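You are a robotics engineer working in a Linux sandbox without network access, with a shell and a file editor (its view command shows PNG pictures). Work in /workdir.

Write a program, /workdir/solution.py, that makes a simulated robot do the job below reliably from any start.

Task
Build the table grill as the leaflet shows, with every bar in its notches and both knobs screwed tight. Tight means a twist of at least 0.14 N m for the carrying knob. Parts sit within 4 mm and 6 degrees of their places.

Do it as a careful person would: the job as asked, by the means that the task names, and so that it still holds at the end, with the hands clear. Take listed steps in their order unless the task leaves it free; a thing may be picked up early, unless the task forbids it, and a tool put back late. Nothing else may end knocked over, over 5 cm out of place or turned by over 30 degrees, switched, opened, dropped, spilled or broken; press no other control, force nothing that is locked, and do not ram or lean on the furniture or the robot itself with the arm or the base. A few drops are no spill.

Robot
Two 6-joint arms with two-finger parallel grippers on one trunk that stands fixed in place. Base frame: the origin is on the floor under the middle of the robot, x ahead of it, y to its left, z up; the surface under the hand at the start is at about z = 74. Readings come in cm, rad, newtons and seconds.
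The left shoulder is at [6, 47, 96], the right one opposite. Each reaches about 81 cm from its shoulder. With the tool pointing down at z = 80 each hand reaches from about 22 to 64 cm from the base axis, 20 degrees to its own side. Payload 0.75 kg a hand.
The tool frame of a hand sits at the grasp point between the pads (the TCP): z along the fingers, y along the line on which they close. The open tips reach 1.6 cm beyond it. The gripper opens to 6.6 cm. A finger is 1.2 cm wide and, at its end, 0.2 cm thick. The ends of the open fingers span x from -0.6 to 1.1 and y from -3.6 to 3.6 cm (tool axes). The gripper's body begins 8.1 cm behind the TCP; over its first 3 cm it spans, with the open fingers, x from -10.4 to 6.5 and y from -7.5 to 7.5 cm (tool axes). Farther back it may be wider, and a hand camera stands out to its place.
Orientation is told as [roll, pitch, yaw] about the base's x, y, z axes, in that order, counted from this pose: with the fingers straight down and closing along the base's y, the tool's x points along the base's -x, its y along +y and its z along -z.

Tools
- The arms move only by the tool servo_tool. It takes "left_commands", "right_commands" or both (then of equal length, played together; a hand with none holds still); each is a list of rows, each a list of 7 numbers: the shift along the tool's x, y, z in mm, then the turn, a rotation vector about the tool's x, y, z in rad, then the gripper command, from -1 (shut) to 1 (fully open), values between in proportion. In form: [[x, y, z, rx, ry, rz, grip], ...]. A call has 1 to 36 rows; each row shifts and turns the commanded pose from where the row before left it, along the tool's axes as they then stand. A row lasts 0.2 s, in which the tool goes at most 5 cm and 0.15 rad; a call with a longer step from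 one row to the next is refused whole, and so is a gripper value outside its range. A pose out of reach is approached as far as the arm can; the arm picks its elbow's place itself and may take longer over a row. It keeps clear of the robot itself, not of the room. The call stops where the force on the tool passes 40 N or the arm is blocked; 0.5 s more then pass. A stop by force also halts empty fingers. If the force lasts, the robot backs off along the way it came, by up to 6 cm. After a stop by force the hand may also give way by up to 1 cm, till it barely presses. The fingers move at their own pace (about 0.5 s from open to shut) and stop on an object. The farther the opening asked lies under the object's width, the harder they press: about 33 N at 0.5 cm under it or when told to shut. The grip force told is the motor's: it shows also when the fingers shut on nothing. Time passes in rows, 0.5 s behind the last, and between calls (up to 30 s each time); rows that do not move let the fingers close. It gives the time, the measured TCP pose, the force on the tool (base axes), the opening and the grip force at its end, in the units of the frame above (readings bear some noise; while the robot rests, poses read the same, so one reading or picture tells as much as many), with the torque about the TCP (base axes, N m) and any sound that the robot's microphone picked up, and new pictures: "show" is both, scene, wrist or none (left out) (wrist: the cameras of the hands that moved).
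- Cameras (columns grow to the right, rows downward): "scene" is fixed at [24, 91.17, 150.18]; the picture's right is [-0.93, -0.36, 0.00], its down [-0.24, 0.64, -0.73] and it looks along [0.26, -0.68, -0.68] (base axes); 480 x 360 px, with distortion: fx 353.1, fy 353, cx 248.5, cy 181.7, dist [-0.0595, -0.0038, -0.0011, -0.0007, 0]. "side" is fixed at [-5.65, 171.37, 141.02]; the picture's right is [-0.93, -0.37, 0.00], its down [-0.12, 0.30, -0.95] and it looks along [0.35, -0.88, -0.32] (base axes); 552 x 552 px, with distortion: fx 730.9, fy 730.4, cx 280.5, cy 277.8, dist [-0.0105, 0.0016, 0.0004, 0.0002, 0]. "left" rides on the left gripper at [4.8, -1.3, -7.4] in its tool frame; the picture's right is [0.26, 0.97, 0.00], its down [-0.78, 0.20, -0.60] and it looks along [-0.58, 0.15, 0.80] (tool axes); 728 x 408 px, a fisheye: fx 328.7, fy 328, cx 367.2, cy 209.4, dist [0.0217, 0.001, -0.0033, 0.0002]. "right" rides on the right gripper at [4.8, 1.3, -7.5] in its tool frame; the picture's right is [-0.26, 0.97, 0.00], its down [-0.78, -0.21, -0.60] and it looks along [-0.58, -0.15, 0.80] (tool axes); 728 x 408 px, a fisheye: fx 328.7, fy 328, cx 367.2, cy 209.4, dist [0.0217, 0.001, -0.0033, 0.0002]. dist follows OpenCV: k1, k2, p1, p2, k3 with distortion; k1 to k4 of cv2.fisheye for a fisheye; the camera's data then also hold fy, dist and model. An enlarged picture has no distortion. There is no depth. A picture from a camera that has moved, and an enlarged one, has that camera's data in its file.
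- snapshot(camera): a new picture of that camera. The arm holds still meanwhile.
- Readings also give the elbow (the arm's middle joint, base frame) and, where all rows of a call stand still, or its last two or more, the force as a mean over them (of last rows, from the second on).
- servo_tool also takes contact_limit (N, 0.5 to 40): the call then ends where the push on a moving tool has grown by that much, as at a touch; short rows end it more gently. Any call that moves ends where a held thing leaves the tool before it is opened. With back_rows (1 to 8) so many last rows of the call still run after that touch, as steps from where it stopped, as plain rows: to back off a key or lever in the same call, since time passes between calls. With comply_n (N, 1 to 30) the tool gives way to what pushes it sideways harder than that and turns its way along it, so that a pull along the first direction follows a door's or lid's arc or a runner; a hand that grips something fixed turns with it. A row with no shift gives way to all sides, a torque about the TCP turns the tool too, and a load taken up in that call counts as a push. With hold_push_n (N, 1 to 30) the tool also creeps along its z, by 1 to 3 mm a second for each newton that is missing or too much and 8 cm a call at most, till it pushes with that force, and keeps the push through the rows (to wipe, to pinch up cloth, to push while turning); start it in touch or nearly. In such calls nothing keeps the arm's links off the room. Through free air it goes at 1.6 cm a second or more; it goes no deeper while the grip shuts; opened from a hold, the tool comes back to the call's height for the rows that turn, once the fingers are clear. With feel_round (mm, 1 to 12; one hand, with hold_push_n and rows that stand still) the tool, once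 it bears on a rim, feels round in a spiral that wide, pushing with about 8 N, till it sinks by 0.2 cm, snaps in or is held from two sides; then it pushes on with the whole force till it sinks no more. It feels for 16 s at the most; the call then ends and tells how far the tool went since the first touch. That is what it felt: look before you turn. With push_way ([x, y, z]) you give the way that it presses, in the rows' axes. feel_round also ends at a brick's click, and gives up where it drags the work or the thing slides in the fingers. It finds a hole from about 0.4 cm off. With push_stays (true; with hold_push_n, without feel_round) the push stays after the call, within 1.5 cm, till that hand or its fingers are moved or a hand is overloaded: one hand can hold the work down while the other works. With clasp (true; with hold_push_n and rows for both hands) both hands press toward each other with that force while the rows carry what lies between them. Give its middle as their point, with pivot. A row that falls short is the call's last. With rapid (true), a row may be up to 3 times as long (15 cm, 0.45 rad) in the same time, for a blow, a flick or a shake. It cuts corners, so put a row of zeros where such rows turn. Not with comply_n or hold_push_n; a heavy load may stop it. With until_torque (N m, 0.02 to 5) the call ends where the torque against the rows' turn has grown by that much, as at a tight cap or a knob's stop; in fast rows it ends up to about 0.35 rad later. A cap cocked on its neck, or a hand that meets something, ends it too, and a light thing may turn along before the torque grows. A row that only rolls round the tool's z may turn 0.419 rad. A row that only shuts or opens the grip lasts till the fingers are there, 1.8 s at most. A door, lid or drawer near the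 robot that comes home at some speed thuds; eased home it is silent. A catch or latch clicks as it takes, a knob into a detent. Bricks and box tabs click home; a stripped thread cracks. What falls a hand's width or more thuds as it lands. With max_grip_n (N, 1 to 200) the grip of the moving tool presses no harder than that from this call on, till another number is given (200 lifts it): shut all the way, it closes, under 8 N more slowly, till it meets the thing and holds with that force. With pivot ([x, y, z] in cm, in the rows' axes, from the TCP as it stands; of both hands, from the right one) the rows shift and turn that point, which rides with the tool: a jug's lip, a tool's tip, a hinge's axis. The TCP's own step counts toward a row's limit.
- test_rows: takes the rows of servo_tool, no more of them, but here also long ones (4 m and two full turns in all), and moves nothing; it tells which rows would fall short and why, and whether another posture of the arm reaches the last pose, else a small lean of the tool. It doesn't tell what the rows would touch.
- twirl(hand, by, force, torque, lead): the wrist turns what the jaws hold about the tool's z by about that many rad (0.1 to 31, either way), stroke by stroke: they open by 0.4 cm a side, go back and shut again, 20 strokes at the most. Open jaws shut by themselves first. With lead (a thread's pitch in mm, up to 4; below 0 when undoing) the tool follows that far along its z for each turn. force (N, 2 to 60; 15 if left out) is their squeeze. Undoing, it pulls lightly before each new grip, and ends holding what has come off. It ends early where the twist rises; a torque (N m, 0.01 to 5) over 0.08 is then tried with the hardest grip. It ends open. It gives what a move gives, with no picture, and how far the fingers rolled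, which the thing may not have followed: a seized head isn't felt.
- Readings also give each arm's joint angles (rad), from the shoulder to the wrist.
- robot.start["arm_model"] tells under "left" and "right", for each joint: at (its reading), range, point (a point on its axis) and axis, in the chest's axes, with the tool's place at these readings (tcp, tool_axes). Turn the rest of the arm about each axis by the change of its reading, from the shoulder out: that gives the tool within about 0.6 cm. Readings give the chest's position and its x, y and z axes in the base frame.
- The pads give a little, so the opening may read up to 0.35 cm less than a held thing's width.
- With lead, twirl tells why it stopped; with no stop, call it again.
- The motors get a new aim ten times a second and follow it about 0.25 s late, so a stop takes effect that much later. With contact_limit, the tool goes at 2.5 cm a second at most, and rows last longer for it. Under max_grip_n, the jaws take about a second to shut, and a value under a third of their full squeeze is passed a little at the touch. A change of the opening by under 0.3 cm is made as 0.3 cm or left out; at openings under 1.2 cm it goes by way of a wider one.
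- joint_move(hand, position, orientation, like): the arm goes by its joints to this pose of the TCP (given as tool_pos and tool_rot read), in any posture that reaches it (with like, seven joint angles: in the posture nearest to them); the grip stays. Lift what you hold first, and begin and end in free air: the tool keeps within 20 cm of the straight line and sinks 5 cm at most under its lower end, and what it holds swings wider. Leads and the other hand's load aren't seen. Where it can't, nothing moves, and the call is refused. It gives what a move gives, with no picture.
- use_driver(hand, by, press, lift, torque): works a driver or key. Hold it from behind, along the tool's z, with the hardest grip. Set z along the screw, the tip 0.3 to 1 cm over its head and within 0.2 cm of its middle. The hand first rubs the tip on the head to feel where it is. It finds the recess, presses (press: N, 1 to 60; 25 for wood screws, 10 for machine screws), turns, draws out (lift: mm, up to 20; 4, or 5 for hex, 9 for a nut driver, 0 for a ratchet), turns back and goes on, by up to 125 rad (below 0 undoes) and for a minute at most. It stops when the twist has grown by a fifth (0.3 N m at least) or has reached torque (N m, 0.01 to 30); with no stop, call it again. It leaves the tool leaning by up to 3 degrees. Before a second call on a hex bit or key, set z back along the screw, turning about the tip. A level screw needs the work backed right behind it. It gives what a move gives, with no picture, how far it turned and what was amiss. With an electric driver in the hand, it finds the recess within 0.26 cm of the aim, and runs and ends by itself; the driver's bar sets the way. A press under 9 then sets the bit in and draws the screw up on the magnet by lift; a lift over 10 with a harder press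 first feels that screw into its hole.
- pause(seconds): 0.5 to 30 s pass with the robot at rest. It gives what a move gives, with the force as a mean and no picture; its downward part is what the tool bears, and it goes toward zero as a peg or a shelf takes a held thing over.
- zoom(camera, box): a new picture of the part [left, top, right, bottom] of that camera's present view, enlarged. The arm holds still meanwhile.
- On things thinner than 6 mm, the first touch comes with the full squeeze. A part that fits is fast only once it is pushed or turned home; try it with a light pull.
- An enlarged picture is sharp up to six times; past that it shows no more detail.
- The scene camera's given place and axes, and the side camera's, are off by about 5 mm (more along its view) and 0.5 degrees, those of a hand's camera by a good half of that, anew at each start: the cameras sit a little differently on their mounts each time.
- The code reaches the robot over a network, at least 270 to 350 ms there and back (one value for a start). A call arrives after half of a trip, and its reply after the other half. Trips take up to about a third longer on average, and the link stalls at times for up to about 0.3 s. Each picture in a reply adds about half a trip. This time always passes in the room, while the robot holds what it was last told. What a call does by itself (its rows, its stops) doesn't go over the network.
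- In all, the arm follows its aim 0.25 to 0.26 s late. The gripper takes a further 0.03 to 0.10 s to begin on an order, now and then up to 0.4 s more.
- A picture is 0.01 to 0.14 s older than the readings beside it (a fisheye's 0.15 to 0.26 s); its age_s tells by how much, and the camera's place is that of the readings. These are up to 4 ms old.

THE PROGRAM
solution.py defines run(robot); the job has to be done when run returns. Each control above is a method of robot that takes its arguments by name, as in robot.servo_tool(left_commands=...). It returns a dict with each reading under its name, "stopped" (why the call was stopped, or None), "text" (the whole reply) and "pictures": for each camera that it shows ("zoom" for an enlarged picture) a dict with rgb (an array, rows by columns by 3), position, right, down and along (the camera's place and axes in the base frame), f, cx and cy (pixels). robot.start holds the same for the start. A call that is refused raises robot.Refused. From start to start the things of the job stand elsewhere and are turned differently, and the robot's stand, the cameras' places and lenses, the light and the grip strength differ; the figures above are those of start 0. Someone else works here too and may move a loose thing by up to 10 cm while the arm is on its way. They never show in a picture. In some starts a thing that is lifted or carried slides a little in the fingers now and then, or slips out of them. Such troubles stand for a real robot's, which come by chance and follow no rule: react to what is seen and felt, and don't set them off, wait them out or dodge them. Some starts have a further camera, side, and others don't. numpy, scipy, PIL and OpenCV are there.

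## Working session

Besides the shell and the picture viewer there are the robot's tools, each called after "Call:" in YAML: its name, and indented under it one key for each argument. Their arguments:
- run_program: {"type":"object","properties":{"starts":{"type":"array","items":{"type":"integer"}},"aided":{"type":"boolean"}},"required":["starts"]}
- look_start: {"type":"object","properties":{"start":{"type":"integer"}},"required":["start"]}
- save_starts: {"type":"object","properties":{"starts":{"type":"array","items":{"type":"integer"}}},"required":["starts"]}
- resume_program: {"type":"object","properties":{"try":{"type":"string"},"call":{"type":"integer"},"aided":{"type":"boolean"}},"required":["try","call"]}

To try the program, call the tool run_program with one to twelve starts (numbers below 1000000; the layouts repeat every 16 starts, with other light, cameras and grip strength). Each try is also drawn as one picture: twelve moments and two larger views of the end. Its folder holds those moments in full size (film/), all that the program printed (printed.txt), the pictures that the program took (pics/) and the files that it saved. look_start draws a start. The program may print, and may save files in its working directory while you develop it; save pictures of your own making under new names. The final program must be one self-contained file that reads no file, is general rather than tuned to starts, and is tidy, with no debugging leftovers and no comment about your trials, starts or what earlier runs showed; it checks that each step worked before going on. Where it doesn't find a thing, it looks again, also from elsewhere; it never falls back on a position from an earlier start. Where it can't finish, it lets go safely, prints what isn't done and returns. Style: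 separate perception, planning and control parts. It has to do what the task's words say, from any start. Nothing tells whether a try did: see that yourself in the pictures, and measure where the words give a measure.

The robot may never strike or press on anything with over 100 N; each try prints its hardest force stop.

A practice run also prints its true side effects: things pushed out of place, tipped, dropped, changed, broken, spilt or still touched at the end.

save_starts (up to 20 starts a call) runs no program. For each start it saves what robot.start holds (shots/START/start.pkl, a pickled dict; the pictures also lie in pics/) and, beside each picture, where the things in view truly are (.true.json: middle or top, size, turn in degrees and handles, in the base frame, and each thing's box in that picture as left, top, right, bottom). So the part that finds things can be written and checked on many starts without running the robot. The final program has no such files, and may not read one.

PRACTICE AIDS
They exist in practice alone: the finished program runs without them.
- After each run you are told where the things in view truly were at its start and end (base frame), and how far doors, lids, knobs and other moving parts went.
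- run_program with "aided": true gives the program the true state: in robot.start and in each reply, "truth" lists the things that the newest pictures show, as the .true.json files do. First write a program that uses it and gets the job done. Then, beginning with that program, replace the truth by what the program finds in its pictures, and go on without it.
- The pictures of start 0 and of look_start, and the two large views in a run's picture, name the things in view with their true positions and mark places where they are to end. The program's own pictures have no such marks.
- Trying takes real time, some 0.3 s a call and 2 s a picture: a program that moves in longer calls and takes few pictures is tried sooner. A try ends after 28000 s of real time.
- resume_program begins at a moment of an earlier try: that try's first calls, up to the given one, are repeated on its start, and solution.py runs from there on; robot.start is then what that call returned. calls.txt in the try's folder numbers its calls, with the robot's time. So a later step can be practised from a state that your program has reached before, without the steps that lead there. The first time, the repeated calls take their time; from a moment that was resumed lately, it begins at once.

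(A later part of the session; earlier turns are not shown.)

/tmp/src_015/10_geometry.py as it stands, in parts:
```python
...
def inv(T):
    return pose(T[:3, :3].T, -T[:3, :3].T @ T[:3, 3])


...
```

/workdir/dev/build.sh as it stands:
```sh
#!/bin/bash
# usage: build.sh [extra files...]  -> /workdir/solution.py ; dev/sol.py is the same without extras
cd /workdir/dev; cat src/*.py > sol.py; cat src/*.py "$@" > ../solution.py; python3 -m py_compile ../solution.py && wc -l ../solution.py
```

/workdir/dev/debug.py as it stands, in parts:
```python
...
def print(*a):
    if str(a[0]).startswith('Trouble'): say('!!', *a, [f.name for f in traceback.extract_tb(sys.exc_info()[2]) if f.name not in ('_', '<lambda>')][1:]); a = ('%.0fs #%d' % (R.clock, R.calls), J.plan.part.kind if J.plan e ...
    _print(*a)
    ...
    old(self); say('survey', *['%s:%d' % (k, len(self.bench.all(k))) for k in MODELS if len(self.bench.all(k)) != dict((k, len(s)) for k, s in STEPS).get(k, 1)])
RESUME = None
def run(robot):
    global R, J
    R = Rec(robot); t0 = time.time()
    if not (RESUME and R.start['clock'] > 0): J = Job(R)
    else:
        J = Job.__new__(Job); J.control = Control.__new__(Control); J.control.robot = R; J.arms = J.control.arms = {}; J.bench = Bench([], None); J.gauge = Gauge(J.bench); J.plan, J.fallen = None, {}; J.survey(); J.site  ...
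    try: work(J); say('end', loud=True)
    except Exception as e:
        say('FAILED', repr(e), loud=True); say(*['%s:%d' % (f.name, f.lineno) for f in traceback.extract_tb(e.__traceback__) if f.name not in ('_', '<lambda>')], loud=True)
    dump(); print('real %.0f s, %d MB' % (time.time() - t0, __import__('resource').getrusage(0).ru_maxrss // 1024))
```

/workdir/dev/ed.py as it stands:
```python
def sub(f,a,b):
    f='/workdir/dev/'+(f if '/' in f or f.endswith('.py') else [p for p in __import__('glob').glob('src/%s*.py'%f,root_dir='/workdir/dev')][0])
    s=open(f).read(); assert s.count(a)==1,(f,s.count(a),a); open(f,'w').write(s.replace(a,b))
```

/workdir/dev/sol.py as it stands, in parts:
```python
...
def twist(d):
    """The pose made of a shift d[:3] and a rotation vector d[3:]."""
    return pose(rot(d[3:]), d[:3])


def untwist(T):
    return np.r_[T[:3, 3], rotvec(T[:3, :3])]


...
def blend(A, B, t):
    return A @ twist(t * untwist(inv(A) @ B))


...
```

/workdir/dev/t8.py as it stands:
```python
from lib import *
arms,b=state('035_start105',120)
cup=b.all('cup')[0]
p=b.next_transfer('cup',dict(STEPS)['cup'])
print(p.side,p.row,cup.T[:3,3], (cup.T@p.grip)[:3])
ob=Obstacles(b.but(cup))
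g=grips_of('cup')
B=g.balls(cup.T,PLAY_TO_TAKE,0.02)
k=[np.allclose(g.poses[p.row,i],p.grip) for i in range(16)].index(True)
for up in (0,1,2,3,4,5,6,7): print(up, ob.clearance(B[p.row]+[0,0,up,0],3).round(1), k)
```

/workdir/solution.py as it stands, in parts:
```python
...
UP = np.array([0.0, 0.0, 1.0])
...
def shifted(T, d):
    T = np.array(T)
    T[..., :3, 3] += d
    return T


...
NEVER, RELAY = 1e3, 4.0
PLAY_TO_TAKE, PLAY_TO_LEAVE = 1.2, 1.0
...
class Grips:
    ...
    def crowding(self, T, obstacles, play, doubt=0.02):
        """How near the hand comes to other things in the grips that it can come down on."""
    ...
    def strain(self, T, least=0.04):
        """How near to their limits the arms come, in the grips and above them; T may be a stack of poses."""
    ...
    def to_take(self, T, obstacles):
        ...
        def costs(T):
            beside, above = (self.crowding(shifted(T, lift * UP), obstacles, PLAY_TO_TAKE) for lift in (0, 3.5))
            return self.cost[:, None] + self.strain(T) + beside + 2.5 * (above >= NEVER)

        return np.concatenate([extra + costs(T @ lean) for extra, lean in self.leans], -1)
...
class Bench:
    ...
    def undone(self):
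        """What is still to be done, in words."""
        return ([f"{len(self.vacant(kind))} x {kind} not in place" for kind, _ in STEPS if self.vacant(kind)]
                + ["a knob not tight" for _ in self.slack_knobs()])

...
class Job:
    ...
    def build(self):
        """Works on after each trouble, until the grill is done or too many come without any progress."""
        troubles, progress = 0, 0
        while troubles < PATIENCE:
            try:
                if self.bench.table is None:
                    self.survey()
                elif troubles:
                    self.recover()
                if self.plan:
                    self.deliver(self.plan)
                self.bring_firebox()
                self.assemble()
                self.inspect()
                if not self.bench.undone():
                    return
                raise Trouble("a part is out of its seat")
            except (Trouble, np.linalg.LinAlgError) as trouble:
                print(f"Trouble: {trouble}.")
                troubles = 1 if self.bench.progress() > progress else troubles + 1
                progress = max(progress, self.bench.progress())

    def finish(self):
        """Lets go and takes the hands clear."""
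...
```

```bash
cd /workdir/dev; cat src/40_detect.py src/55_views.py src/62_drag.py
```

```text
# ======================================================================================
# Perception: finding things by their colours on a map of the table
# ======================================================================================

CELL = 0.35
MAP_X, MAP_Y = np.arange(14, 84, CELL), np.arange(-78, 76, CELL)

# Ranges of log(red / green), log(blue / green) and log(green), counted from the table's own.
COLOURS = {
    "table": ((-0.08, 0.07), (-0.08, 0.07), (-1.2, 9)),
    "dark": ((0.06, 0.27), (0.02, 0.22), (-9, -0.45)),
    "steel": ((0.07, 0.40), (-0.03, 0.22), (-1.0, 9)),
    "white": ((0.07, 0.27), (0.02, 0.22), (-0.3, 9)),
    "wood": ((0.09, 0.65), (-0.48, 0.03), (-1.2, 9)),
    "blue": ((-9, 0.1), (0.22, 9), (-9, 9)),
    "red": ((0.62, 9), (-0.55, 0.15), (-9, 9)),
    "brass": ((0.1, 9), (-9, -0.45), (-9, 9)),
}
COLOUR_OF = {"brick": "wood", "cup": "brass", "gutter": "steel", "frame": "red", "bearer": "steel", "bar": "blue",
             "back plate": "steel", "knob": "wood"}

# What the larger things look like from above: colour, height and rectangles (x0, x1, y0, y1).
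PATCHES = {
    "firebox": [(colour, 3.2, [(-12.4, 12.4, -7, 8.4), (-2, 2, -11, -7)]) for colour in ("dark", "other")],
    "leaflet": [("white", 2.0, [(-21, 21, 1, 7)])],
    "rack": [("other", 0.5, [(-4.5, 4.5, -19.4, 2.1)]), ("wood", 2.2, [(-2.8, 2.8, -18.7, 2.1)]),
             ("red", 4.5, [(-6, 6, -4.8, 0.5)])],
}


def patches(kind, rest):
    if kind in PATCHES:
        return PATCHES[kind]
    corners = apply(rest, shape_of(kind).corners)
    (x0, y0, _), (x1, y1, top) = corners.min(0), corners.max(0)
    trim = 0.3 if kind in ("cup", "knob") else 0.1
    return [(COLOUR_OF[kind], 0.85 * top, [(x0 + trim, x1 - trim, y0 + trim, y1 - trim)])]


def stencil(rectangles, yaw):
    """Weights that add up to one over the turned rectangles and to minus one in a band round them."""
    half = int((np.hypot(*np.abs(rectangles).reshape(-1, 2, 2).max((0, 2))) + 2) / CELL)
    x, y = np.mgrid[-half:half + 1, -half:half + 1] * CELL
    u, v = math.cos(yaw) * x + math.sin(yaw) * y, math.cos(yaw) * y - math.sin(yaw) * x
    outside = np.min([np.maximum(np.maximum(x0 - u, u - x1), np.maximum(y0 - v, v - y1))
                      for x0, x1, y0, y1 in rectangles], 0)
    inner, band = np.clip(0.5 - outside / CELL, 0, 1), np.clip(1.5 - np.abs(outside - 0.95) / CELL, 0, 1)
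    return (inner / inner.sum() - 0.7 * band / band.sum()).astype("f4")


class Chart:
    """Some views laid over the table, with all that is already known painted out of them."""
    GRAIN = 4

    def __init__(self, views, table=None):
        self.views, self.known, self.ends, self.open, self.hues = views, [], [], [], []
        for view in views:
            pixels = np.stack(np.meshgrid(*[np.arange(self.GRAIN / 2, n, self.GRAIN) - 0.5 for n in view.size]), -1)
            rays = view.rays(pixels.reshape(-1, 2))
            ends = view.eye + rays * ((view.eye[2] - TABLE) / np.maximum(-rays[:, 2], 0.2))[:, None]
            shown = view.shows(ends) & ~STAND.hides(view.eye, ends) & (rays[:, 2] < -0.2)
            self.ends.append(ends)
            glare = cv2.resize((view.rgb[..., 1] > 243).astype("f4"), pixels.shape[1::-1], interpolation=cv2.INTER_AREA)
            self.open.append(cv2.erode(shown.reshape(glare.shape).astype("f4"), np.ones((5, 5))) * (1 - 0.7 * glare))
            logs = np.log(cv2.GaussianBlur(view.rgb.astype("f4"), (0, 0), 0.8) + 8)
            hues = logs - logs[..., 1:2] * np.float32([1, 0, 1])
            self.hues.append(hues[..., [0, 2, 1]])
        for side in SHOULDERS:
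            self.count_from_table([i for i, view in enumerate(views) if view.side == side])
        self.table = self.outline() if table is None else table

    def count_from_table(self, indices):
        """Takes the table's green, as this camera sees it, for the zero of the hues."""
        if indices:
            half = self.GRAIN // 2
            hues = np.concatenate([self.hues[i][half::self.GRAIN, half::self.GRAIN][self.open[i] > 0.5] for i in indices])
            green = hues[(hues[:, 0] + 0.6 * hues[:, 1] < -0.1) & (hues[:, 0] < 0) & (hues[:, 2] > 4.3)]
            for i in indices:
                self.hues[i] = self.hues[i] - (np.median(green, 0) if len(green) else np.float32([-0.15, -0.12, 5.3]))

    def paint_out(self, thing):
        self.known.append(thing)
        back = inv(thing.T)
        for view, ends, mask in zip(self.views, self.ends, self.open):
            mask[thing.shape.hides(apply(back, view.eye), apply(back, ends), 0.25).reshape(mask.shape)] = 0

    def evidence(self, colour, height):
        """For each cell at this height, from 1 where it has the colour to -1 where it has not."""
        if colour == "other":
            return -self.evidence("table", height)
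        cells = np.stack(np.meshgrid(MAP_X, MAP_Y, [TABLE + height], indexing="ij"), -1)[:, :, 0].astype("f4")
        low, high = np.float32(COLOURS[colour]).T
        total, weights = 0.0, 0.03
        for view, hues, mask in zip(self.views, self.hues, self.open):
            at = view.pixels(cells).astype("f4")
            seen = cv2.remap(hues, at, None, cv2.INTER_LINEAR)
            match = np.clip(0.5 + np.minimum(seen - low, high - seen) / np.float32([0.05, 0.05, 0.3]), 0, 1).prod(2)
            steep = (view.eye[2] - TABLE - height) / np.linalg.norm(cells - view.eye, axis=2)
            weight = cv2.remap(mask, (at + 0.5) / self.GRAIN - 0.5, None, cv2.INTER_NEAREST) * steep ** 4
            total, weights = total + weight * (2 * match - 1), weights + weight
        return (total / weights).astype("f4")

    def candidates(self, kind, rest, count):
        """The poses, with their scores, at which the map looks most like this kind of thing."""
        layers = [(np.where(self.table > 1.2, self.evidence(colour, height), np.float32(-1)), rectangles)
                  for colour, height, rectangles in patches(kind, rest)]
        radius = shape_of(kind).radius
        yaws = np.arange(0, np.pi if rest is UPRIGHT and kind not in PATCHES else 2 * np.pi, min(0.4, 0.6 / radius))
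        best, turn = np.full(layers[0][0].shape, -9, "f4"), np.zeros(layers[0][0].shape)
        for yaw in yaws:
            score = sum(cv2.filter2D(layer, -1, stencil(rectangles, yaw), borderType=cv2.BORDER_CONSTANT)
                        for layer, rectangles in layers) / (1.7 * len(layers))
            best, turn = np.maximum(best, score), np.where(score > best, yaw, turn)
        i, j = np.nonzero(best == ndimage.maximum_filter(best, 7))
        return [(best[i[n], j[n]], upright(MAP_X[i[n]], MAP_Y[j[n]], turn[i[n], j[n]]) @ rest)
                for n in np.argsort(-best[i, j])[:count]]

    def best_views(self, shape, T, count):
        """The views that show most of a shape."""
        points = apply(T, shape.points[::1 + len(shape.points) // 60])
        return sorted(self.views, key=lambda view: view.shows(points, self.known).mean() ** 2
                      / np.linalg.norm(view.eye - points.mean(0)))[-count:]

    def measure(self, shape, T, slack):
        """Fits a resting shape to two views; returns the better fit."""
        fits = [fit(shape, T, resting_freedom(shape, T, slack), [view], self.known) for view in self.best_views(shape, T, 2)]
        return max(fits, key=lambda seen: seen.share * min(1.0, seen.count / 40))

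    def measure_all_round(self, shape, T, free, views):
        """Fits a shape to several views at once."""
        T = fit(shape, T, free, views, self.known).T
        fits = [fit(shape, T, freedom(0.1, 0.004), [view], self.known, 1) for view in views]
        count = 20 + sum(seen.count for seen in fits)
        return Fit(T, sum(seen.share * seen.count for seen in fits) / count, count)

    def lying(self, part):
        """Of all the ways in which a part may rest where it is, the one that explains the most edges."""
        shape, views, rated = part.shape, self.best_views(part.shape, part.T, 4), []
        for rest in [UPRIGHT] + FALLEN[part.kind]:
            order = 1 if abs(rest[2, 2]) > 0.9 else 12 if part.kind in ROUND else 2
            for turn in np.arange(order) * 2 * np.pi / order:
                T = upright(0, 0, yaw_of(part.T) + turn) @ rest
                T = shifted(T, (part.middle - apply(T, shape.centre)) * [1, 1, 0])
                seen = self.measure_all_round(shape, T, resting_freedom(shape, T, 0.5), views)
                rated.append((seen.support, laid_down(seen.T, rest)))
        return max(rated, key=lambda pair: pair[0])[1]

    def find(self, kind, count, rests=(UPRIGHT,), load=(), slack=0.5, last=None):
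        """Up to count things of a kind that rest on the table in one of these ways.

        The load is what each bears, as things in its own frame.  One that has been seen before is
        sought at and round the place where it was last.
        """
        shape = shape_of(kind)
        if load:
            shape = Shape(shape.solids + [solid.moved(part.T) for part in load for solid in part.shape.solids], 0.6)
        guesses = [(score, turned(T, apply(T, shape.centre), about(2, flip)), rest)
                   for rest in rests for score, T in self.candidates(kind, rest, count + 4) if score > (0.2 if kind in PATCHES else 0.35)
                   for flip in (0, np.pi)[:1 + (kind == "firebox" or rest is not UPRIGHT)]]
        if last:
            guesses = [(0.6, last.T, UPRIGHT)] + [(score, T, rest) for score, T, rest in guesses
                                                  if np.linalg.norm((T - last.T)[:3, 3]) < 13 and T[:3, 0] @ last.T[:3, 0] > 0.5]
        rated, found = [], []
        for score, T, rest in guesses:
            seen = self.measure(shape, T, slack)
            if seen.share > 0.4:
                rating = score + seen.share * (1 + 2 * (kind in PATCHES)) - 0.1 * (rest is not UPRIGHT)
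                rated.append((rating, laid_down(seen.T, rest)))
        for rating, T in sorted(rated, key=lambda pair: -pair[0]):
            thing = Thing(kind, T)
            if len(found) < count and rating > 0.85 and not any(overlap(thing, other) for other in self.known):
                if rests[-1] is not UPRIGHT:
                    thing.T = self.lying(thing)
                self.enter(thing, load)
                found.append(thing)
        return found

    def enter(self, thing, load):
        for new in [thing] + [replace(part, T=thing.T @ part.T, carrier=thing) for part in load]:
            self.paint_out(new)

    def find_carrier(self, kind, before):
        """The firebox, the rack or the leaflet, with all that it bore among the things known before."""
        old = next((thing for thing in before if thing.kind == kind), None)
        if old is None:
            self.find(kind, 1, load=[Thing(*slot) for slot in RACK_SLOTS if kind == "rack"], slack=1.0)
            return
        load = [replace(part, T=inv(old.T) @ part.T) for part in before if part.carrier is old]
        if not self.find(kind, 1, load=load, slack=1.0, last=old):
            self.enter(Thing(kind, old.T), load)

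    def find_lodged(self, kind):
        """A part that has dropped into a vacant slot of the rack or onto a vacant seat."""
        places = {"rack": [T for slot_kind, T in RACK_SLOTS if slot_kind == kind], "firebox": dict(STEPS)[kind]}
        shape, best, lodged = shape_of(kind), 0.55, None
        for carrier in self.known:
            for place in places.get(carrier.kind, ()):
                T = carrier.T @ place
                if not self.taken(Thing(kind, T)):
                    seen = self.measure_all_round(shape, T, freedom([0.5, 0.2, 0.2], [0.08, 0.03, 0.02]), self.best_views(shape, T, 4))
                    if seen.share > best:
                        best, lodged = seen.share, Thing(kind, seen.T, carrier)
                        if carrier.kind == "firebox" and seated(lodged, T):
                            lodged.seat = place
        if lodged:
            self.paint_out(lodged)

    def search_beneath(self, lost):
        """The best fit of a part that has dropped from a pose onto other things, and may have rolled."""
        shape, level = lost.shape, upright(*lost.middle[:2], yaw_of(lost.T), lost.middle[2] + 5)

        def free(T, slack):
            return slack * freedom([1.0, 0.5, 0.3], [0.2, 0.04, 0.08], pose(T[:3, :3].T @ level[:3, :3], shape.centre))

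        guesses = [landing(shape, level @ pose(about(0, roll), (0, aside, 0)) @ pose(None, -shape.centre), self.known)
                   for aside, roll in itertools.product(range(-6, 7), np.arange(12) * np.pi / 6)]
        views = self.best_views(shape, guesses[len(guesses) // 2], 4)
        rough = sorted((fit(shape, T, free(T, 1.0), views, self.known, 1) for T in guesses), key=lambda seen: seen.support)
        guesses = [seen.T @ turned(pose(None, (along, 0, 0)), shape.centre, about(0, flip))
                   for seen in rough[-5:] for along in (-3.6, -1.8, 0, 1.8, 3.6) for flip in (0, np.pi)]
        fits = [self.measure_all_round(shape, T, free(T, 0.7), views) for T in guesses]
        return max((seen for seen in fits if not self.taken(Thing(lost.kind, seen.T))), key=lambda seen: seen.support, default=Fit(lost.T))

    def find_dropped(self, kind, poses):
        seen = max((self.search_beneath(Thing(kind, T)) for T in poses), key=lambda seen: seen.share)
        if seen.share > 0.58:
            self.paint_out(Thing(kind, seen.T))

    def taken(self, part):
        """Whether a known part of the same kind lies in this one's place."""
        return any(overlap(part, other) for other in self.known if other.kind == part.kind)

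    def missing(self, kind):
        return len(dict(STEPS)[kind]) - sum(thing.kind == kind for thing in self.known)

    def take_stock(self, before, fallen):
        """Finds all things anew.  Fallen tells, by kind, where parts were lost; these need not stand upright."""
        for kind in ("firebox", "leaflet", "rack"):
            self.find_carrier(kind, before)
        kinds = sorted(dict(STEPS), key=lambda kind: kind == "gutter")
        for kind in kinds:
            if self.missing(kind) and kind not in PLATES:
                self.find(kind, self.missing(kind), [UPRIGHT] + FALLEN[kind] * (kind in fallen))
        for kind in kinds:
            if self.missing(kind):
                self.find(kind, self.missing(kind), FALLEN[kind])
            if self.missing(kind):
                self.find_lodged(kind)
            if self.missing(kind) and kind in fallen:
                self.find_dropped(kind, fallen[kind])
        return self.known

    def outline(self):
        """For each cell, how far it lies inside the table's outline."""
        labels = ndimage.label(ndimage.binary_opening(self.evidence("table", 0.0) > 0.1, iterations=2))[0]
        sizes = np.bincount(labels.ravel())
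        cells = np.argwhere((labels > 0) & (sizes[labels] >= 0.1 * sizes[1:].max()))
        outline = cv2.fillConvexPoly(np.zeros(labels.shape, "u1"), cv2.convexHull(cells[:, ::-1].astype("i4")), 1)
        return ndimage.distance_transform_edt(np.pad(outline, 1))[1:-1, 1:-1] * CELL


def overlap(thing, other):
    """Whether a good part of a thing lies within another's bounds."""
    X = apply(inv(other.T) @ thing.T, thing.shape.points)
    return other.kind != "firebox" and ((X > other.shape.low - 0.1) & (X < other.shape.high + 0.1)).all(1).mean() > 0.15


def landing(shape, T, things):
    """The pose in which a shape that sinks from T first touches the table or one of the things."""
    X = apply(T, shape.points[::1 + len(shape.points) // 150])
    drops = np.linspace(0, X[:, 2].min() - TABLE, 60)
    falling = (X - drops[:, None, None] * UP).reshape(-1, 3)
    touches = drops == drops[-1]
    for thing in things:
        local = apply(inv(thing.T), falling)
        near = np.flatnonzero(((local > thing.shape.low - 0.15) & (local < thing.shape.high + 0.15)).all(1))
        if len(near):
            touches[near[thing.shape.distance(local[near]) < 0.15] // len(X)] = True
    return shifted(T, -drops[touches.argmax()] * UP)


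def resting_freedom(shape, T, slack):
    """A resting thing may be off in the table's plane; the camera's error adds a little in the rest."""
    return freedom([slack, slack, 0.15], [0.005, 0.005, slack / max(shape.radius, 5.0)], pose(T[:3, :3].T, shape.centre))


def laid_down(T, rest, z=TABLE):
    """The nearest pose in which a thing rests in the given way."""
    flat = T @ inv(rest)
    return upright(flat[0, 3], flat[1, 3], yaw_of(flat), z) @ rest


def information(thing, side, q, mount, gap, balls, others):
    """What the edges that a hand's camera would see of a thing tell about its pose."""
    tool, shape = tool_pose(side, q), thing.shape
    camera = inv(thing.T) @ tool @ mount
    index = shape.visible(camera[:3, 3])
    x, y, z = apply(inv(camera), shape.points[index]).T
    index = index[(np.abs(x) < 1.2 * z) & (np.abs(y) < 0.6 * z)]
    index = index[in_sight(apply(thing.T, shape.points[index]), tool, mount, gap, balls, others)]
    rays = shape.points[index] - camera[:3, 3]
    normals = unit(np.cross(rays, shape.directions[index])) / np.linalg.norm(rays, axis=1, keepdims=True)
    J = np.c_[normals, np.cross(shape.points[index], normals)] / 0.008
    return J.T @ J


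def viewpoints(side, mount, target, obstacles):
    """Free postures from which a hand's camera looks at a point."""
    for azimuth, elevation, distance in itertools.product(np.arange(0, 6.2, 0.35), (0.25, 0.5, 0.75, 1.05), (22, 30)):
        eye = target + distance * bearing(azimuth, elevation)
        if np.linalg.norm(eye - SHOULDERS[side]) < 70:
            natural = sorted(aimed(side, mount, eye, target, 16), key=lambda q: abs(q[3]) + abs(q[5]))
            yield from itertools.islice((q for q in natural[:4] if obstacles.clearance(arm_balls(side, q, WIDE_OPEN)) > 2.5), 1)


def best_viewpoint(watcher, worker, part, bench, obstacles):
    """The posture from which one arm best measures the part that the other holds over the grill."""
    balls, things = arm_balls(worker.side, worker.q, worker.gap), bench.but(part)
    known = np.diag([10.0] * 3 + [400.0] * 3) + 0.3 * information(
        part, worker.side, worker.q, worker.calibration.mount, round(worker.gap, 1), (), things)
    corners = list(itertools.product(*np.c_[part.shape.low, part.shape.high]))
    marks = apply(bench.firebox.T, bench.firebox.shape.points[::12])
    mount = watcher.calibration.mount

    def doubt(q):
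        total = known + information(part, watcher.side, q, mount, WIDE_OPEN, balls, things)
        shown = in_sight(marks, tool_pose(watcher.side, q), mount, WIDE_OPEN, balls, [part]).mean()
        return Fit(part.T, covariance=inv(total)).error_at(corners) / (0.2 + shown) * (1 + sweep(watcher.q, q) / 200)

    postures = list(viewpoints(watcher.side, mount, part.middle - UP, obstacles))
    if obstacles.clearance(arm_balls(watcher.side, watcher.q, WIDE_OPEN)) > 2.0:
        postures.append(watcher.q)
    if not postures:
        raise Trouble(f"there is no place from which to watch the {part.kind}")
    return min(postures, key=doubt)


def window(arm, part):
    """The part of an arm's picture that shows a part and enough of the grill round it."""
    x, y, z = apply(inv(arm.T @ arm.calibration.mount) @ part.T, part.shape.corners).T
    radius = np.hypot(x, y) + 1e-6
    pixels = np.c_[x, y] * (arm.focal * np.arctan2(radius, z) / radius)[:, None] + arm.picture_size / 2
    middle = (pixels.min(0) + pixels.max(0)) / 2
    half = np.minimum(np.maximum(np.ptp(pixels, axis=0) / 2 + 25, 140), arm.picture_size / 2)
    middle = np.clip(middle, half, arm.picture_size - half)
    return np.r_[middle - half, middle + half]


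def lookout(side, T, obstacles):
    """The posture from which the open hand looks at what it is going to grip at T."""
    inward = np.cross(UP, unit(SHOULDERS[side] - T[:3, 3]))
    for (back, up), lean in itertools.product(((8, 3), (8, 6), (10, 0), (4, 6), (12, 6), (4, 3), (0, 4.4)), (0.0, 0.25)):
        R = rot(lean * inward) @ T[:3, :3]
        q = joints_for(side, pose(R, T[:3, 3] + up * UP - back * R[:, 2]))
        if joint_room(q) > 0.02 and obstacles.clearance(arm_balls(side, q, WIDE_OPEN)) > 1.0:
            return q
    raise Trouble("there is no room to look before gripping")


# ======================================================================================
# Planning: where the firebox is to stand so that the arms reach all its seats, and how
# both hands drag it there
# ======================================================================================

@dataclass
class Drag:
    """The poses that the firebox passes, and each hand's row among its grips."""
    path: np.ndarray
    rows: dict


@lru_cache(None)
def seat_crowding():
    """For each kind and seat, what the grill built so far adds to the cost of each grip."""
    F = upright(100, 0)
    built, costs = [Thing("firebox", F)], {}
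    for kind, seats in STEPS:
        grips, new = grips_of(kind), [Thing(kind, F @ seat) for seat in seats]
        built += new
        costs[kind] = [grips.crowding(part.T, Obstacles([thing for thing in built if thing is not part]), PLAY_TO_LEAVE)
                       for part in new]
    return costs


def seat_costs(kind, poses):
    """The costs of leaving a part, by [pose of the firebox, seat]; they rise steeply where no reach is to spare."""
    grips = grips_of(kind)
    strains = [grips.strain(poses @ seat, 0.06) for seat in dict(STEPS)[kind]]
    return np.stack([grips.to_seat(strain * np.maximum(strain, 1) + crowding) for strain, crowding in zip(strains, seat_crowding()[kind])], 1)


def building_costs(bench, poses):
    """For each pose of the firebox, what all the transfers would cost."""
    total, kinds = np.zeros(len(poses)), ["firebox"] + [kind for kind, _ in STEPS]
    for kind in sorted(kinds[1:], key=lambda kind: kind not in PLATES):
        later = Obstacles([thing for thing in bench.things if thing.kind not in kinds[:kinds.index(kind) + 1]])
        takes = [grips_of(kind).to_take(part.T, later) for part in bench.loose(kind)]
        takes = [take if take.min() < NEVER else 0 * take for take in takes]
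        alive = np.flatnonzero(total < NEVER)
        for n, leaves in zip(alive, seat_costs(kind, poses[alive])[:, bench.vacant(kind)] if takes else ()):
            costs = pair_costs(kind, takes, leaves)[1]
            total[n] += costs[linear_sum_assignment(costs)].sum()
    return total


def drag_paths(A, B):
    """Some ways over the table from one pose to another: straight, or bowed, and turning early or late."""
    a, b, turn = A[:2, 3], B[:2, 3], wrap(yaw_of(B) - yaw_of(A))
    steps = np.linspace(0, 1, 3 + int(max(np.linalg.norm(b - a), 14 * abs(turn)) / 1.5))
    for bow, power in itertools.product(((0, 0), (0, 3), (-3, 0), (0, -3), (0, 6)), (1.0, 2.5, 0.5)):
        yield np.array([upright(*(a + t * (b - a) + 4 * t * (1 - t) * np.array(bow)), yaw_of(A) + turn * t ** power) for t in steps])


def handles_for(path, obstacles):
    """The cost and the rows of two grips, far enough apart, in which the hands can take the firebox along a path."""
    grips = grips_of("firebox")
    costs = (grips.cost[:, None] + grips.strain(path, 0.1).max(0))[..., 0]
    if costs.min(1).max() < NEVER:
        for doubt, most in ((0.03, NEVER), (0.1, 5.0)):
            costs += np.max([grips.crowding(T, obstacles, PLAY_TO_TAKE, doubt)[:, 0] for T in path], 0).clip(0, most)
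        tips = grips.poses[:, 0, :3, 3]
        apart = np.linalg.norm(tips[:, None] - tips, axis=2)
        costs = costs[0, :, None] + costs[1] + 0.1 * np.maximum(24 - apart, 0) + 0.3 * np.linalg.norm(
            tips[:, None, :2] + tips[:, :2], axis=2) / 2 + NEVER * (apart < 15)
        for rows in cheapest(costs, 40):
            left, right = ([arm_balls(side, joints_for(side, T @ grips.poses[row, 0]), 3.0) for T in path[::3]]
                           for side, row in zip(SIDES, rows))
            if all(ball_gaps(a, b).min() > 3.0 for a, b in zip(left, right)):
                return costs[rows], dict(zip(SIDES, rows))
    return NEVER, None


def too_near(distances, path, margin=1.5):
    room = room_on(distances, "firebox", path)
    return room.min() < min(margin, room[0] - 0.1)


def plan_drag(bench):
    """The drag that makes the building easiest, or None where the firebox had best stay."""
    start = laid_down(bench.firebox.T, UPRIGHT)
    loose = [thing for thing in bench.things if thing.kind in dict(STEPS) and thing.carrier is None]
    fixed = [thing for thing in bench.but(bench.firebox, *loose) if thing.carrier is not bench.firebox]
    free = np.minimum(MAP_X[:, None] - STAND.high[0], distance_map(fixed))
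    distances = [distance_map([thing]) for thing in loose]
    poses = np.array([upright(x, y, yaw_of(start) + turn) for x, y, turn in itertools.product(
        range(28, 52, 2), range(-14, 13, 2), np.radians(np.arange(-104, 105, 8)))])
    room = np.minimum(room_on(free, "firebox", poses), room_on(bench.table, "firebox", poses, 1.0) - 0.7)
    poses, room = poses[room > 1.0], room[room > 1.0]
    efforts = [2.0 + 0.05 * np.linalg.norm(T[:3, 3] - start[:3, 3]) + abs(wrap(yaw_of(T) - yaw_of(start))) for T in poses]
    costs = building_costs(bench, poses) + efforts + 2.0 * (room_on(bench.table, "firebox", poses) < 0.5) + 5 * np.maximum(2.2 - room, 0)
    handling = 0.3 * handles_for(start[None], Obstacles(fixed))[0] + 0.7
    least = costs + handling + sum(RELAY * (room_on(distance, "firebox", poses) < 1.5) for distance in distances)
    best, plan = building_costs(bench, start[None])[0], None
    for n in np.argsort(least)[:200]:
        for path in drag_paths(start, poses[n]) if least[n] < min(best, 0.2 * NEVER) else ():
            in_the_way = [thing for thing, distance in zip(loose, distances) if too_near(distance, path)]
            cost = costs[n] + RELAY * len(in_the_way)
            if cost + handling < best and not too_near(free, path, min(1.5, room[n])) and room_on(bench.table, "firebox", path, 1.0).min() > 1.7:
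                gripping, rows = handles_for(path, Obstacles(bench.but(bench.firebox, *in_the_way)))
                if rows and cost + 0.3 * gripping < best:
                    best, plan = cost + 0.3 * gripping, Drag(path, rows)
    return plan


def next_errand(bench, path):
    """A transfer that is due before the building: of a part that lies in the firebox's way, or will be out of reach."""
    kinds = [kind for kind, _ in STEPS]
    grill = [Thing("firebox", path[-1])] + [Thing(kind, path[-1] @ seat) for kind, seats in STEPS for seat in seats]
    ghosts = grill + [Thing("firebox", T) for T in path[:-1:2]]
    for kind in ("knob", "cup", "gutter", "brick", "bar"):
        parts, leaves = bench.loose(kind), seat_costs(kind, path[-1:])[0, bench.vacant(kind)]
        if not parts:
            continue
        built = ["firebox"] + kinds[:kinds.index(kind) + 1]
        by_then = Obstacles([thing for thing in grill if thing.kind in built] + [thing for thing in bench.things if thing.kind not in built])
        blocking = [part.carrier is None and too_near(distance_map([part]), path) for part in parts]
        takes = [bench.taking(part) if blocks else grips_of(kind).to_take(part.T, by_then) for part, blocks in zip(parts, blocking)]
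        direct, costs = pair_costs(kind, takes, leaves)
        for i, j in zip(*linear_sum_assignment(np.where(np.c_[blocking], costs.clip(RELAY), costs))):
            if blocking[i] or takes[i].min() >= NEVER or (kind in ROUND and direct[i, j] >= NEVER):
                take = bench.taking(parts[i])
                plan = bench.to_spot(parts[i], take, leaves[j], ghosts) or (blocking[i] and bench.to_spot(parts[i], take, None, ghosts))
                if plan:
                    return plan
    return None
```

```bash
cd /workdir/dev; export OMP_NUM_THREADS=1; python3 - <<'E'
from ed import sub
sub('60','''            beside, above = (self.crowding(shifted(T, lift * UP), obstacles, PLAY_TO_TAKE) for lift in (0, 3.5))
            return self.cost[:, None] + self.strain(T) + beside + 2.5 * (above >= NEVER)
''','''            beside, *above = (self.crowding(shifted(T, lift * UP), obstacles, PLAY_TO_TAKE) for lift in (0, 2.2, 4.4))
            return self.cost[:, None] + self.strain(T) + beside + 2.5 * (np.max(above, 0) >= NEVER)
''')
sub('80','''def run(robot):
    work(Job(robot))


def work(job):
    job.build()
''','''def run(robot):
    job = Job(robot)
    job.build()
''')
sub('80','except (Trouble, np.linalg.LinAlgError) as trouble:','except (Trouble, ValueError, IndexError) as trouble:')
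s=open('debug.py').read()
s=s.replace("RESUME = None\n","""RESUME = None
def work(job):
    job.build(); job.finish(); undone = job.bench.undone()
    print("Not done: " + ", ".join(undone) + "." if undone else "The grill is built.")
""")
open('debug.py','w').write(s)
E
./build.sh; python3 t8.py; python3 -c "
import numpy as np; print(np.__version__, issubclass(np.linalg.LinAlgError, ValueError))"
python3 - <<'E'
import ast,re,collections
s=open('/workdir/solution.py').read(); t=ast.parse(s)
words=collections.Counter(re.findall(r'[A-Za-z_]\w*',s))
for n in ast.walk(t):
    if isinstance(n,(ast.FunctionDef,ast.ClassDef)) and words[n.name]<2: print('unused def',n.name)
    if isinstance(n,ast.Name) and isinstance(n.ctx,ast.Store) and words[n.id]<2: print('unused name',n.id,n.lineno)
    if isinstance(n,ast.Attribute) and isinstance(n.ctx,ast.Store) and words[n.attr]<2: print('unused attr',n.attr,n.lineno)
    if isinstance(n,ast.FunctionDef):
        used={m.id for m in ast.walk(n) if isinstance(m,ast.Name) and isinstance(m.ctx,ast.Load)}
        for a in n.args.args:
            if a.arg not in used and a.arg!='self': print('unused arg',n.name,a.arg)
        for m in ast.walk(n):
            if isinstance(m,ast.Name) and isinstance(m.ctx,ast.Store) and m.id not in used and m.id!='_': print('unused local',n.name,m.id,m.lineno)
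L=[len(l) for l in s.split('\n')]; print(max(L), sum(l>120 for l in L), sum(l>132 for l in L))
E
python3 -m pyflakes ../solution.py; cat dry.py
```

```text
2595 ../solution.py
right 2 [39.51 -6.3  74.  ] [[ 0.08 -1.    0.01 39.46]
 [-0.98 -0.08 -0.17 -5.64]
 [ 0.17  0.   -0.98 77.16]]
0 [-0.4  0.1 -0.2 -1.  -0.8 -0.5 -0.2 -0.3 -0.4 -0.4 -0.7 -0.9 -0.2  0.1 -0.4 -0.5] 13
1 [-0.   0.1 -0.4 -1.  -0.8 -0.5  0.3 -0.  -0.2 -0.4 -0.7 -0.9  0.3  0.5  0.1 -0.2] 13
2 [ 0.3 -0.  -0.5 -0.7 -1.  -0.2  0.7  0.4  0.2 -0.4 -0.7 -0.6  0.6  0.9  0.6  0.3] 13
3 [ 0.3 -0.1 -0.5 -0.5 -0.6 -0.   1.4  0.6  0.1 -0.4 -0.5 -0.3  0.7  1.3  1.4  1.2] 13
4 [ 0.3 -0.2 -0.5 -0.6 -0.1  0.5  1.5  0.6  0.  -0.4 -0.5 -0.1  0.8  1.9  2.   1.2] 13
5 [ 0.2 -0.3 -0.3 -0.1  0.3  0.9  1.6  0.7 -0.  -0.3 -0.4  0.1  0.9  1.8  1.9  1.1] 13
6 [ 0.2 -0.2 -0.1  0.5  0.9  1.4  1.8  0.9  0.  -0.3  0.   0.6  1.1  2.   1.9  1.1] 13
7 [0.7 0.5 0.5 0.9 1.4 2.  2.  1.2 0.5 0.5 0.6 1.  1.5 2.2 2.  1.3] 13
2.3.5 True
unused def blend
unused def __len__
145 59 14
from lib import *
import traceback
class FakeControl(Control):
    def __init__(s,start,job): s.arms={k:Arm(k,start) for k in SHOULDERS}; s.job=job; s.worst=9; s.length=0
    def follow(s,paths,speed=4.,gain=.5):
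        for side,p in paths.items():
            a=s.arms[side]; s.length+=sum(sweep(x,y) for x,y in zip(p,p[1:]))
            r=min(joint_room(q) for q in p)
            if r<-0.02: print('   joint room %.2f'%r,side,traceback.extract_stack()[-3].name)
            a.read=a.command=p[-1]
            if a.held: a.held.T=a.T@a.hold
    def relax(s,arms): pass
    def set_fingers(s,o,force=200):
        for side,g in o.items(): s.arms[side].opening=g; s.arms[side].gap=g if g else s.job.w
class Dry(Job):
    def __init__(s,run):
        D=pickle.load(open(f'/workdir/runs/{run}/survey.pkl','rb')); s.control=FakeControl(D['start'],s); s.arms=s.control.arms; s.found=found(run); s.bench=Bench([],None); s.log=[]; s.plan=s.site=None; s.fallen={}
    def inspect(s): pass
    def recover(s): raise KeyError('recover')
    def survey(s):
        for a in s.arms.values(): a.read=PARKING[a.side]
        s.bench.things,s.bench.table=s.found
    def reach_for(s,arm,thing,grip,width): s.w=width; super().reach_for(arm,thing,grip,width)
    def locate(s,arm,thing): pass
    def measure_held(s,arm,seat): arm.held.T=arm.T@arm.hold; return s.bench.firebox.T@seat
    def screw(s,k):
        side,grip,w=s.bench.grip_to_turn(k); s.reach_for(s.arms[side],k,grip,3.0); s.let_go(s.arms[side]); k.tight=True
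    def confirm(s,arm,part): part.T=shifted(part.T,.2*UP)
    def drag(s,d): s.log.append('DRAG(%.0f,%.0f,%.0f)'%(*d.path[-1][:2,3],np.degrees(yaw_of(d.path[-1])))); super().drag(d)
    def carry_out(s,p):
        s.log.append('%s%s%s%.0f/%.0f'%(p.part.kind[:3],'' if p.seat is not None else '^' if p.onward else '*',p.side[0].upper(),np.degrees(math.acos(min(1,-p.grip[2,2]))),abs(apply(p.grip,FINGERTIP)[0]))); super().carry_out(p)
if __name__=='__main__':
  for run in sys.argv[1:] or RUNS:
    t0=time.time(); j=Dry(run)
    try: j.build(); r='ok'
    except (Trouble,KeyError) as e: r='TROUBLE '+str(e)+' '+str([f.name for f in traceback.extract_tb(e.__traceback__)][2:])
    print(run[4:],r,'%.0fs'%(time.time()-t0),'way %.0f'%j.control.length,*j.log,flush=True)
python3.13: No module named pyflakes
```

```bash
cd /workdir/dev; grep -l blend *.py; awk 'length>128 {print FILENAME": "FNR": "$0}' src/*.py
```

```text
sol.py
sol_old.py
src/10_geometry.py: 211:         beyond = sum(np.square(x[:, None] - np.clip(x[:, None], low, high)) for x, low, high in zip(X.T, *self.boxes.swapaxes(1, 2)))
src/40_detect.py: 160:                    for rest in rests for score, T in self.candidates(kind, rest, count + 4) if score > (0.2 if kind in PATCHES else 0.35)
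src/40_detect.py: 164:                                                   if np.linalg.norm((T - last.T)[:3, 3]) < 13 and T[:3, 0] @ last.T[:3, 0] > 0.5]
src/40_detect.py: 202:                     seen = self.measure_all_round(shape, T, freedom([0.5, 0.2, 0.2], [0.08, 0.03, 0.02]), self.best_views(shape, T, 4))
src/40_detect.py: 224:         return max((seen for seen in fits if not self.taken(Thing(lost.kind, seen.T))), key=lambda seen: seen.support, default=Fit(lost.T))
src/60_plan.py: 23:         (1.92, upright(0, 7.66, 0, 0), [(0, 3.3), (4.0, 3.3), (8.0, 3.3)]), (0.3, upright(0, -6.85, 0, 0), [(3.6, 3.3), (9.0, 3.3)])],
src/60_plan.py: 45:         for (width, frame, spots), tilt, flip in itertools.product(HANDLES[kind], np.radians(np.arange(-60, 61, 10)), (0, np.pi)):
src/60_plan.py: 67:         return any(fingers(round(width + play, 1)).distance(apply(inv(T), X)).min() < 0 for play, X in ((0.1, points), (0.6, above)))
src/60_plan.py: 157:     return [index for index in zip(*np.unravel_index(np.argsort(costs, axis=None)[:count], costs.shape)) if costs[index] < NEVER]
src/60_plan.py: 176:     """Yields, best first: a pose in which to hold a part out, the arm and row that hold it, and the other's costs of taking it."""
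src/60_plan.py: 272:         leaves = [grips.to_seat(grips.strain(goal) + grips.crowding(goal, Obstacles(self.but(self.occupant(seat))), PLAY_TO_LEAVE))
src/60_plan.py: 294:             balls = [arm_balls(plan.side, joints_for(plan.side, T @ plan.grip), plan.width + PLAY_TO_TAKE) for plan in (first, second)]
src/60_plan.py: 298:                     first.onward = replace(second if leave[1 - arm, second.row].min() < NEVER else spot, origin=spot.goal @ spot.turn)
src/60_plan.py: 316:         rough = both_ways(strain, strain) + 2 / np.minimum(room, 5) + 0.01 * np.linalg.norm(spots[:, :3, 3] - part.middle, axis=1)
src/62_drag.py: 32:     return np.stack([grips.to_seat(strain * np.maximum(strain, 1) + crowding) for strain, crowding in zip(strains, seat_crowding()[kind])], 1)
src/62_drag.py: 54:         yield np.array([upright(*(a + t * (b - a) + 4 * t * (1 - t) * np.array(bow)), yaw_of(A) + turn * t ** power) for t in steps])
src/62_drag.py: 93:     costs = building_costs(bench, poses) + efforts + 2.0 * (room_on(bench.table, "firebox", poses) < 0.5) + 5 * np.maximum(2.2 - room, 0)
src/62_drag.py: 101:             if cost + handling < best and not too_near(free, path, min(1.5, room[n])) and room_on(bench.table, "firebox", path, 1.0).min() > 1.7:
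src/62_drag.py: 118:         by_then = Obstacles([thing for thing in grill if thing.kind in built] + [thing for thing in bench.things if thing.kind not in built])
src/62_drag.py: 120:         takes = [bench.taking(part) if blocks else grips_of(kind).to_take(part.T, by_then) for part, blocks in zip(parts, blocking)]
src/62_drag.py: 125:                 plan = bench.to_spot(parts[i], take, leaves[j], ghosts) or (blocking[i] and bench.to_spot(parts[i], take, None, ghosts))
src/70_control.py: 139:             lists = {arm.side + "_commands": [row[i].tolist() + [2 * arm.opening / WIDE_OPEN - 1] for row in rows[first:first + 36]]
src/80_job.py: 85:             view = self.look(arm, target + distance * bearing(math.atan2(y, x) + sign * azimuth, elevation), target, sign * roll)
src/80_job.py: 451:                 self.find_firebox(self.overview(free)[-3:] + list(self.look_round(free, self.bench.firebox.middle, ROUND_TRIP[:3])))
```

```bash
cd /workdir/dev; python3 - <<'E'
from ed import sub
sub('10','''def blend(A, B, t):
    return A @ twist(t * untwist(inv(A) @ B))


''','')
E
./build.sh; cp sol.py sol_old.py
cat > wrap.py <<'E'
import glob,re,sys
LIM=120
def wrapline(lines,i):
    # bracket stack at start of line i
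    stack=[]
    def scan(l,cb=None):
        q=None
        for c,ch in enumerate(l):
            if q:
                if ch==q: q=None
            elif ch=='"': q=ch
            elif ch=='#': break
            elif ch in '([{': stack.append(c+1 if l[c+1:].strip() else len(l)-len(l.lstrip())+4)
            elif ch in ')]}': stack and stack.pop()
            elif ch==' ' and cb: cb(c)
    j=i
    while lines[j].strip(): j-=1
    for l in lines[j:i]: scan(l)
    l=lines[i]; opts=[]
    def cb(c):
        if not stack or not l[:c].strip(): return
        rest=l[c+1:]
        pen=0 if rest.startswith('for ') else 0.5 if rest.startswith(('if ','key=')) else 1.2 if l[c-1]==',' and not re.search(r'for [\w, ()]*$',l[:c].replace(' in ','!')) else 1.5 if rest.startswith(('and ','or ','+ ')) else None
        if pen is None or c>LIM or stack[-1]+len(rest)>LIM: return
        opts.append((3*len(stack)+pen-c/100,c,stack[-1],len(stack)))
    scan(l,cb)
    if not opts: return None
    _,c,ind,d=min(opts)
    return [l[:c],' '*ind+l[c+1:]]
for f in sorted(glob.glob('src/*.py')):
    L=open(f).read().split('\n'); i=0
    while i<len(L):
        if len(L[i])>LIM:
            w=wrapline(L,i); print(f[4:6],i+1); print('\n'.join(w) if w else 'XX'+L[i][2:])
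        i+=1
E
python3 wrap.py
```

```text
2591 ../solution.py
10 207
        beyond = sum(np.square(x[:, None] - np.clip(x[:, None], low, high))
                     for x, low, high in zip(X.T, *self.boxes.swapaxes(1, 2)))
20 22
            (-7.78, -7.0, 2.0, 6.6), (-10.18, -6.82, 6.6, 7.18), (-10.18, -9.68, 7.18, 8.18),
            (-7.32, -6.82, 7.18, 8.18))]
20 32
    return [cone(1.48, 1.6, 0, 0.12),
            cone(1.6, 1.6, 0.12, 0.45)] + lathe([(1.32, 0.45), (1.6, 0.45), (1.6, 3.2), (1.32, 3.2)])
20 36
    floor = [box(*sides, 0, 0.12) for s in (-1, 1)
             for sides in ((s * 0.6, s * 10, -1.1, 1.1), (-1, 1, s * 0.6, s * 1.1))]
20 77
    return [box(-4.5, 4.5, -19.4, 2.1, 0, 0.5)] + [box(-2.8, 2.8, a, b, 0.5, 2.37)
                                                   for a, b in zip(walls[::2], walls[1::2])]
20 194
    outward = UPPER_ARM[0] * np.cos(q[..., 1]) + UPPER_ARM[2] * np.sin(q[..., 1]) + FOREARM * np.sin(q[..., 1]
                                                                                                     + q[..., 2])
20 213
        return Solid(*[[(x, s * (gap / 2 + 0.1 * (1.55 - z) + depth(z)), z) for x, z in outline]
                       for depth in (inner, outer)])
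20 216
        solids.append(slab([(-0.11, 1.55), (0.9, 1.55), (1.78, -3), (-1.74, -3)], s, lambda z: 0,
                           lambda z: 0.67 - 0.33 * z))
20 235
    balls += [(x, y, -8.9, 0.9) for x in (-0.9, 0.9)
              for y in (-6.5, -5.2, -3.9, 3.9, 5.2, 6.5)] + [(-5.5, 0, -12.5, 2.5)]
20 240
            low, high = max(0.45 + 0.36 * (z - 2.5), -3.0) - 0.2 + radius, min(1.2 - 0.19 * z + 0.8 * (z < -5),
                                                                               3.2) - radius
30 81
        seen[seen] = ((centres * centres).sum(1) - 2 * along * dots
                      + along ** 2 * square > (balls[:, 3] + 0.1) ** 2).all(1)
30 169
            tables.append((J[some].astype("f4"), (strength * outline.weight[:, None])[some] * len(J) / len(some),
                           reach))
40 78
            hues = np.concatenate([self.hues[i][half::self.GRAIN, half::self.GRAIN][self.open[i] > 0.5]
                                   for i in indices])
40 128
        fits = [fit(shape, T, resting_freedom(shape, T, slack), [view], self.known)
                for view in self.best_views(shape, T, 2)]
40 160
                   for rest in rests for score, T in self.candidates(kind, rest, count + 4)
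                   if score > (0.2 if kind in PATCHES else 0.35)
40 164
                                                  if np.linalg.norm((T - last.T)[:3, 3]) < 13
                                                  and T[:3, 0] @ last.T[:3, 0] > 0.5]
40 202
                    seen = self.measure_all_round(shape, T, freedom([0.5, 0.2, 0.2], [0.08, 0.03, 0.02]),
                                                  self.best_views(shape, T, 4))
40 220
        rough = sorted((fit(shape, T, free(T, 1.0), views, self.known, 1) for T in guesses),
                       key=lambda seen: seen.support)
40 224
        return max((seen for seen in fits if not self.taken(Thing(lost.kind, seen.T))),
                   key=lambda seen: seen.support, default=Fit(lost.T))
40 286
    return freedom([slack, slack, 0.15], [0.005, 0.005, slack / max(shape.radius, 5.0)],
                   pose(T[:3, :3].T, shape.centre))
45 57
        fits = [fit(part.shape, T @ pivot @ pose(about(1, swing)) @ inv(pivot), free, [view], others)
                for swing in swings]
45 72
    return apply(D,
                 centre) - centre, np.abs((apply(D, corners) - corners)[:, 2]).max(), np.linalg.norm(rotvec(D[:3, :3]))
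45 106
            seen = fit(part.shape, part.T, freedom(0.2, 0.03, pose(None, part.shape.centre)), views,
                       self.bench.but(part))
45 107
            if seen.count > 100 and (seen.share < 0.3
                                     or not seated(Thing(part.kind, seen.T), firebox.T @ part.seat, 1.3)):
45 127
        seen = fit(frame_top(), frame.T, freedom([0.08, 0.12, 0.05], 0.003, pose(None, STUD)), views,
                   self.bench.but(frame))
50 84
                if joint_room(above) > 0 and room(*above) > min(margin, room(*q)) - 0.15 and free(ways[-1][-1], above,
                                                                                                  0):
50 125
    return np.array([math.cos(azimuth) * math.cos(elevation), math.sin(azimuth) * math.cos(elevation),
                     math.sin(elevation)])
55 23
            yield from itertools.islice((q for q in natural[:4]
                                         if obstacles.clearance(arm_balls(side, q, WIDE_OPEN)) > 2.5), 1)
55 62
    for (back, up), lean in itertools.product(((8, 3), (8, 6), (10, 0), (4, 6), (12, 6), (4, 3), (0, 4.4)),
                                              (0.0, 0.25)):
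60 23
        (1.92, upright(0, 7.66, 0, 0), [(0, 3.3), (4.0, 3.3), (8.0, 3.3)]),
        (0.3, upright(0, -6.85, 0, 0), [(3.6, 3.3), (9.0, 3.3)])],
60 29
    "bearer": [(0.4, UPRIGHT, [(0, 1.6), (3.6, 0.8), (7.2, 0.8)]),
               (2.4, flank(1.2), [(0, 0.0), (3.6, 0.0), (7.2, 0.0)])],
60 45
        for (width, frame, spots), tilt, flip in itertools.product(HANDLES[kind], np.radians(np.arange(-60, 61, 10)),
                                                                   (0, np.pi)):
60 67
        return any(fingers(round(width + play, 1)).distance(apply(inv(T), X)).min() < 0
                   for play, X in ((0.1, points), (0.6, above)))
60 157
    return [index for index in zip(*np.unravel_index(np.argsort(costs, axis=None)[:count], costs.shape))
            if costs[index] < NEVER]
60 176
XX  """Yields, best first: a pose in which to hold a part out, the arm and row that hold it, and the other's costs of taking it."""
60 272
        leaves = [grips.to_seat(grips.strain(goal)
                                + grips.crowding(goal, Obstacles(self.but(self.occupant(seat))), PLAY_TO_LEAVE))
60 276
        pairs = [(i, j) for i, j in zip(*linear_sum_assignment(np.where(stays, -1.0, costs)))
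                 if not self.occupant(seats[j])]
60 294
            balls = [arm_balls(plan.side, joints_for(plan.side, T @ plan.grip), plan.width + PLAY_TO_TAKE)
                     for plan in (first, second)]
60 298
                    first.onward = replace(second if leave[1 - arm, second.row].min() < NEVER else spot,
                                           origin=spot.goal @ spot.turn)
60 316
XX      rough = both_ways(strain, strain) + 2 / np.minimum(room, 5) + 0.01 * np.linalg.norm(spots[:, :3, 3] - part.middle, axis=1)
62 32
    return np.stack([grips.to_seat(strain * np.maximum(strain, 1) + crowding)
                     for strain, crowding in zip(strains, seat_crowding()[kind])], 1)
62 54
        yield np.array([upright(*(a + t * (b - a) + 4 * t * (1 - t) * np.array(bow)), yaw_of(A) + turn * t ** power)
                        for t in steps])
62 92
    efforts = [2.0 + 0.05 * np.linalg.norm(T[:3, 3] - start[:3, 3]) + abs(wrap(yaw_of(T) - yaw_of(start)))
               for T in poses]
62 93
    costs = building_costs(bench, poses) + efforts + 2.0 * (room_on(bench.table, "firebox",
                                                                    poses) < 0.5) + 5 * np.maximum(2.2 - room, 0)
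62 101
XX          if cost + handling < best and not too_near(free, path, min(1.5, room[n])) and room_on(bench.table, "firebox", path, 1.0).min() > 1.7:
62 118
        by_then = Obstacles([thing for thing in grill if thing.kind in built]
                            + [thing for thing in bench.things if thing.kind not in built])
62 120
        takes = [bench.taking(part) if blocks else grips_of(kind).to_take(part.T, by_then)
                 for part, blocks in zip(parts, blocking)]
62 125
                plan = bench.to_spot(parts[i], take, leaves[j],
                                     ghosts) or (blocking[i] and bench.to_spot(parts[i], take, None, ghosts))
70 139
            lists = {arm.side + "_commands": [row[i].tolist() + [2 * arm.opening / WIDE_OPEN - 1]
                                              for row in rows[first:first + 36]]
70 236
        return arm.calibration.place(View(picture, arm.side, arm.read, arm.gap,
                                          arm_balls(other.side, other.q, other.gap)))
80 14
DEPTH = {"brick": 0.6, "cup": 1.0, "gutter": 1.0, "frame": 2.6, "bearer": 1.8, "bar": 1.1, "back plate": 2.2,
         "knob": 0.6}
80 67
                    if tool_pose(arm.side, q)[2, 3] > TABLE + 15
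                    and obstacles.clearance(arm_balls(arm.side, q, WIDE_OPEN)) > 2]
80 78
        views = [self.look(arm, np.add(eye, shift) * mirror, np.multiply((x, y, TABLE), mirror))
                 for eye, (x, y) in SURVEY]
80 85
            view = self.look(arm, target + distance * bearing(math.atan2(y, x) + sign * azimuth, elevation), target,
                             sign * roll)
80 191
XX      """Sets the held part down; a plate has to find its slot, unless it is to be left anyhow where it comes to rest."""
80 360
            self.control.follow({side: [joints_for(side, T @ hold) for T in path] for side, hold in holds.items()}, 0.8,
                                0.0)
80 361
            now = pose_between(*[[apply(T, FINGERTIP) for T in tools]
                                 for tools in (holds.values(), [arm.T for arm in arms])])
80 364
            if np.linalg.norm(apply(lag @ now, firebox.shape.corners) - apply(now, firebox.shape.corners),
                              axis=1).max() < 0.5:
80 451
                self.find_firebox(self.overview(free)[-3:]
                                  + list(self.look_round(free, self.bench.firebox.middle, ROUND_TRIP[:3])))
```

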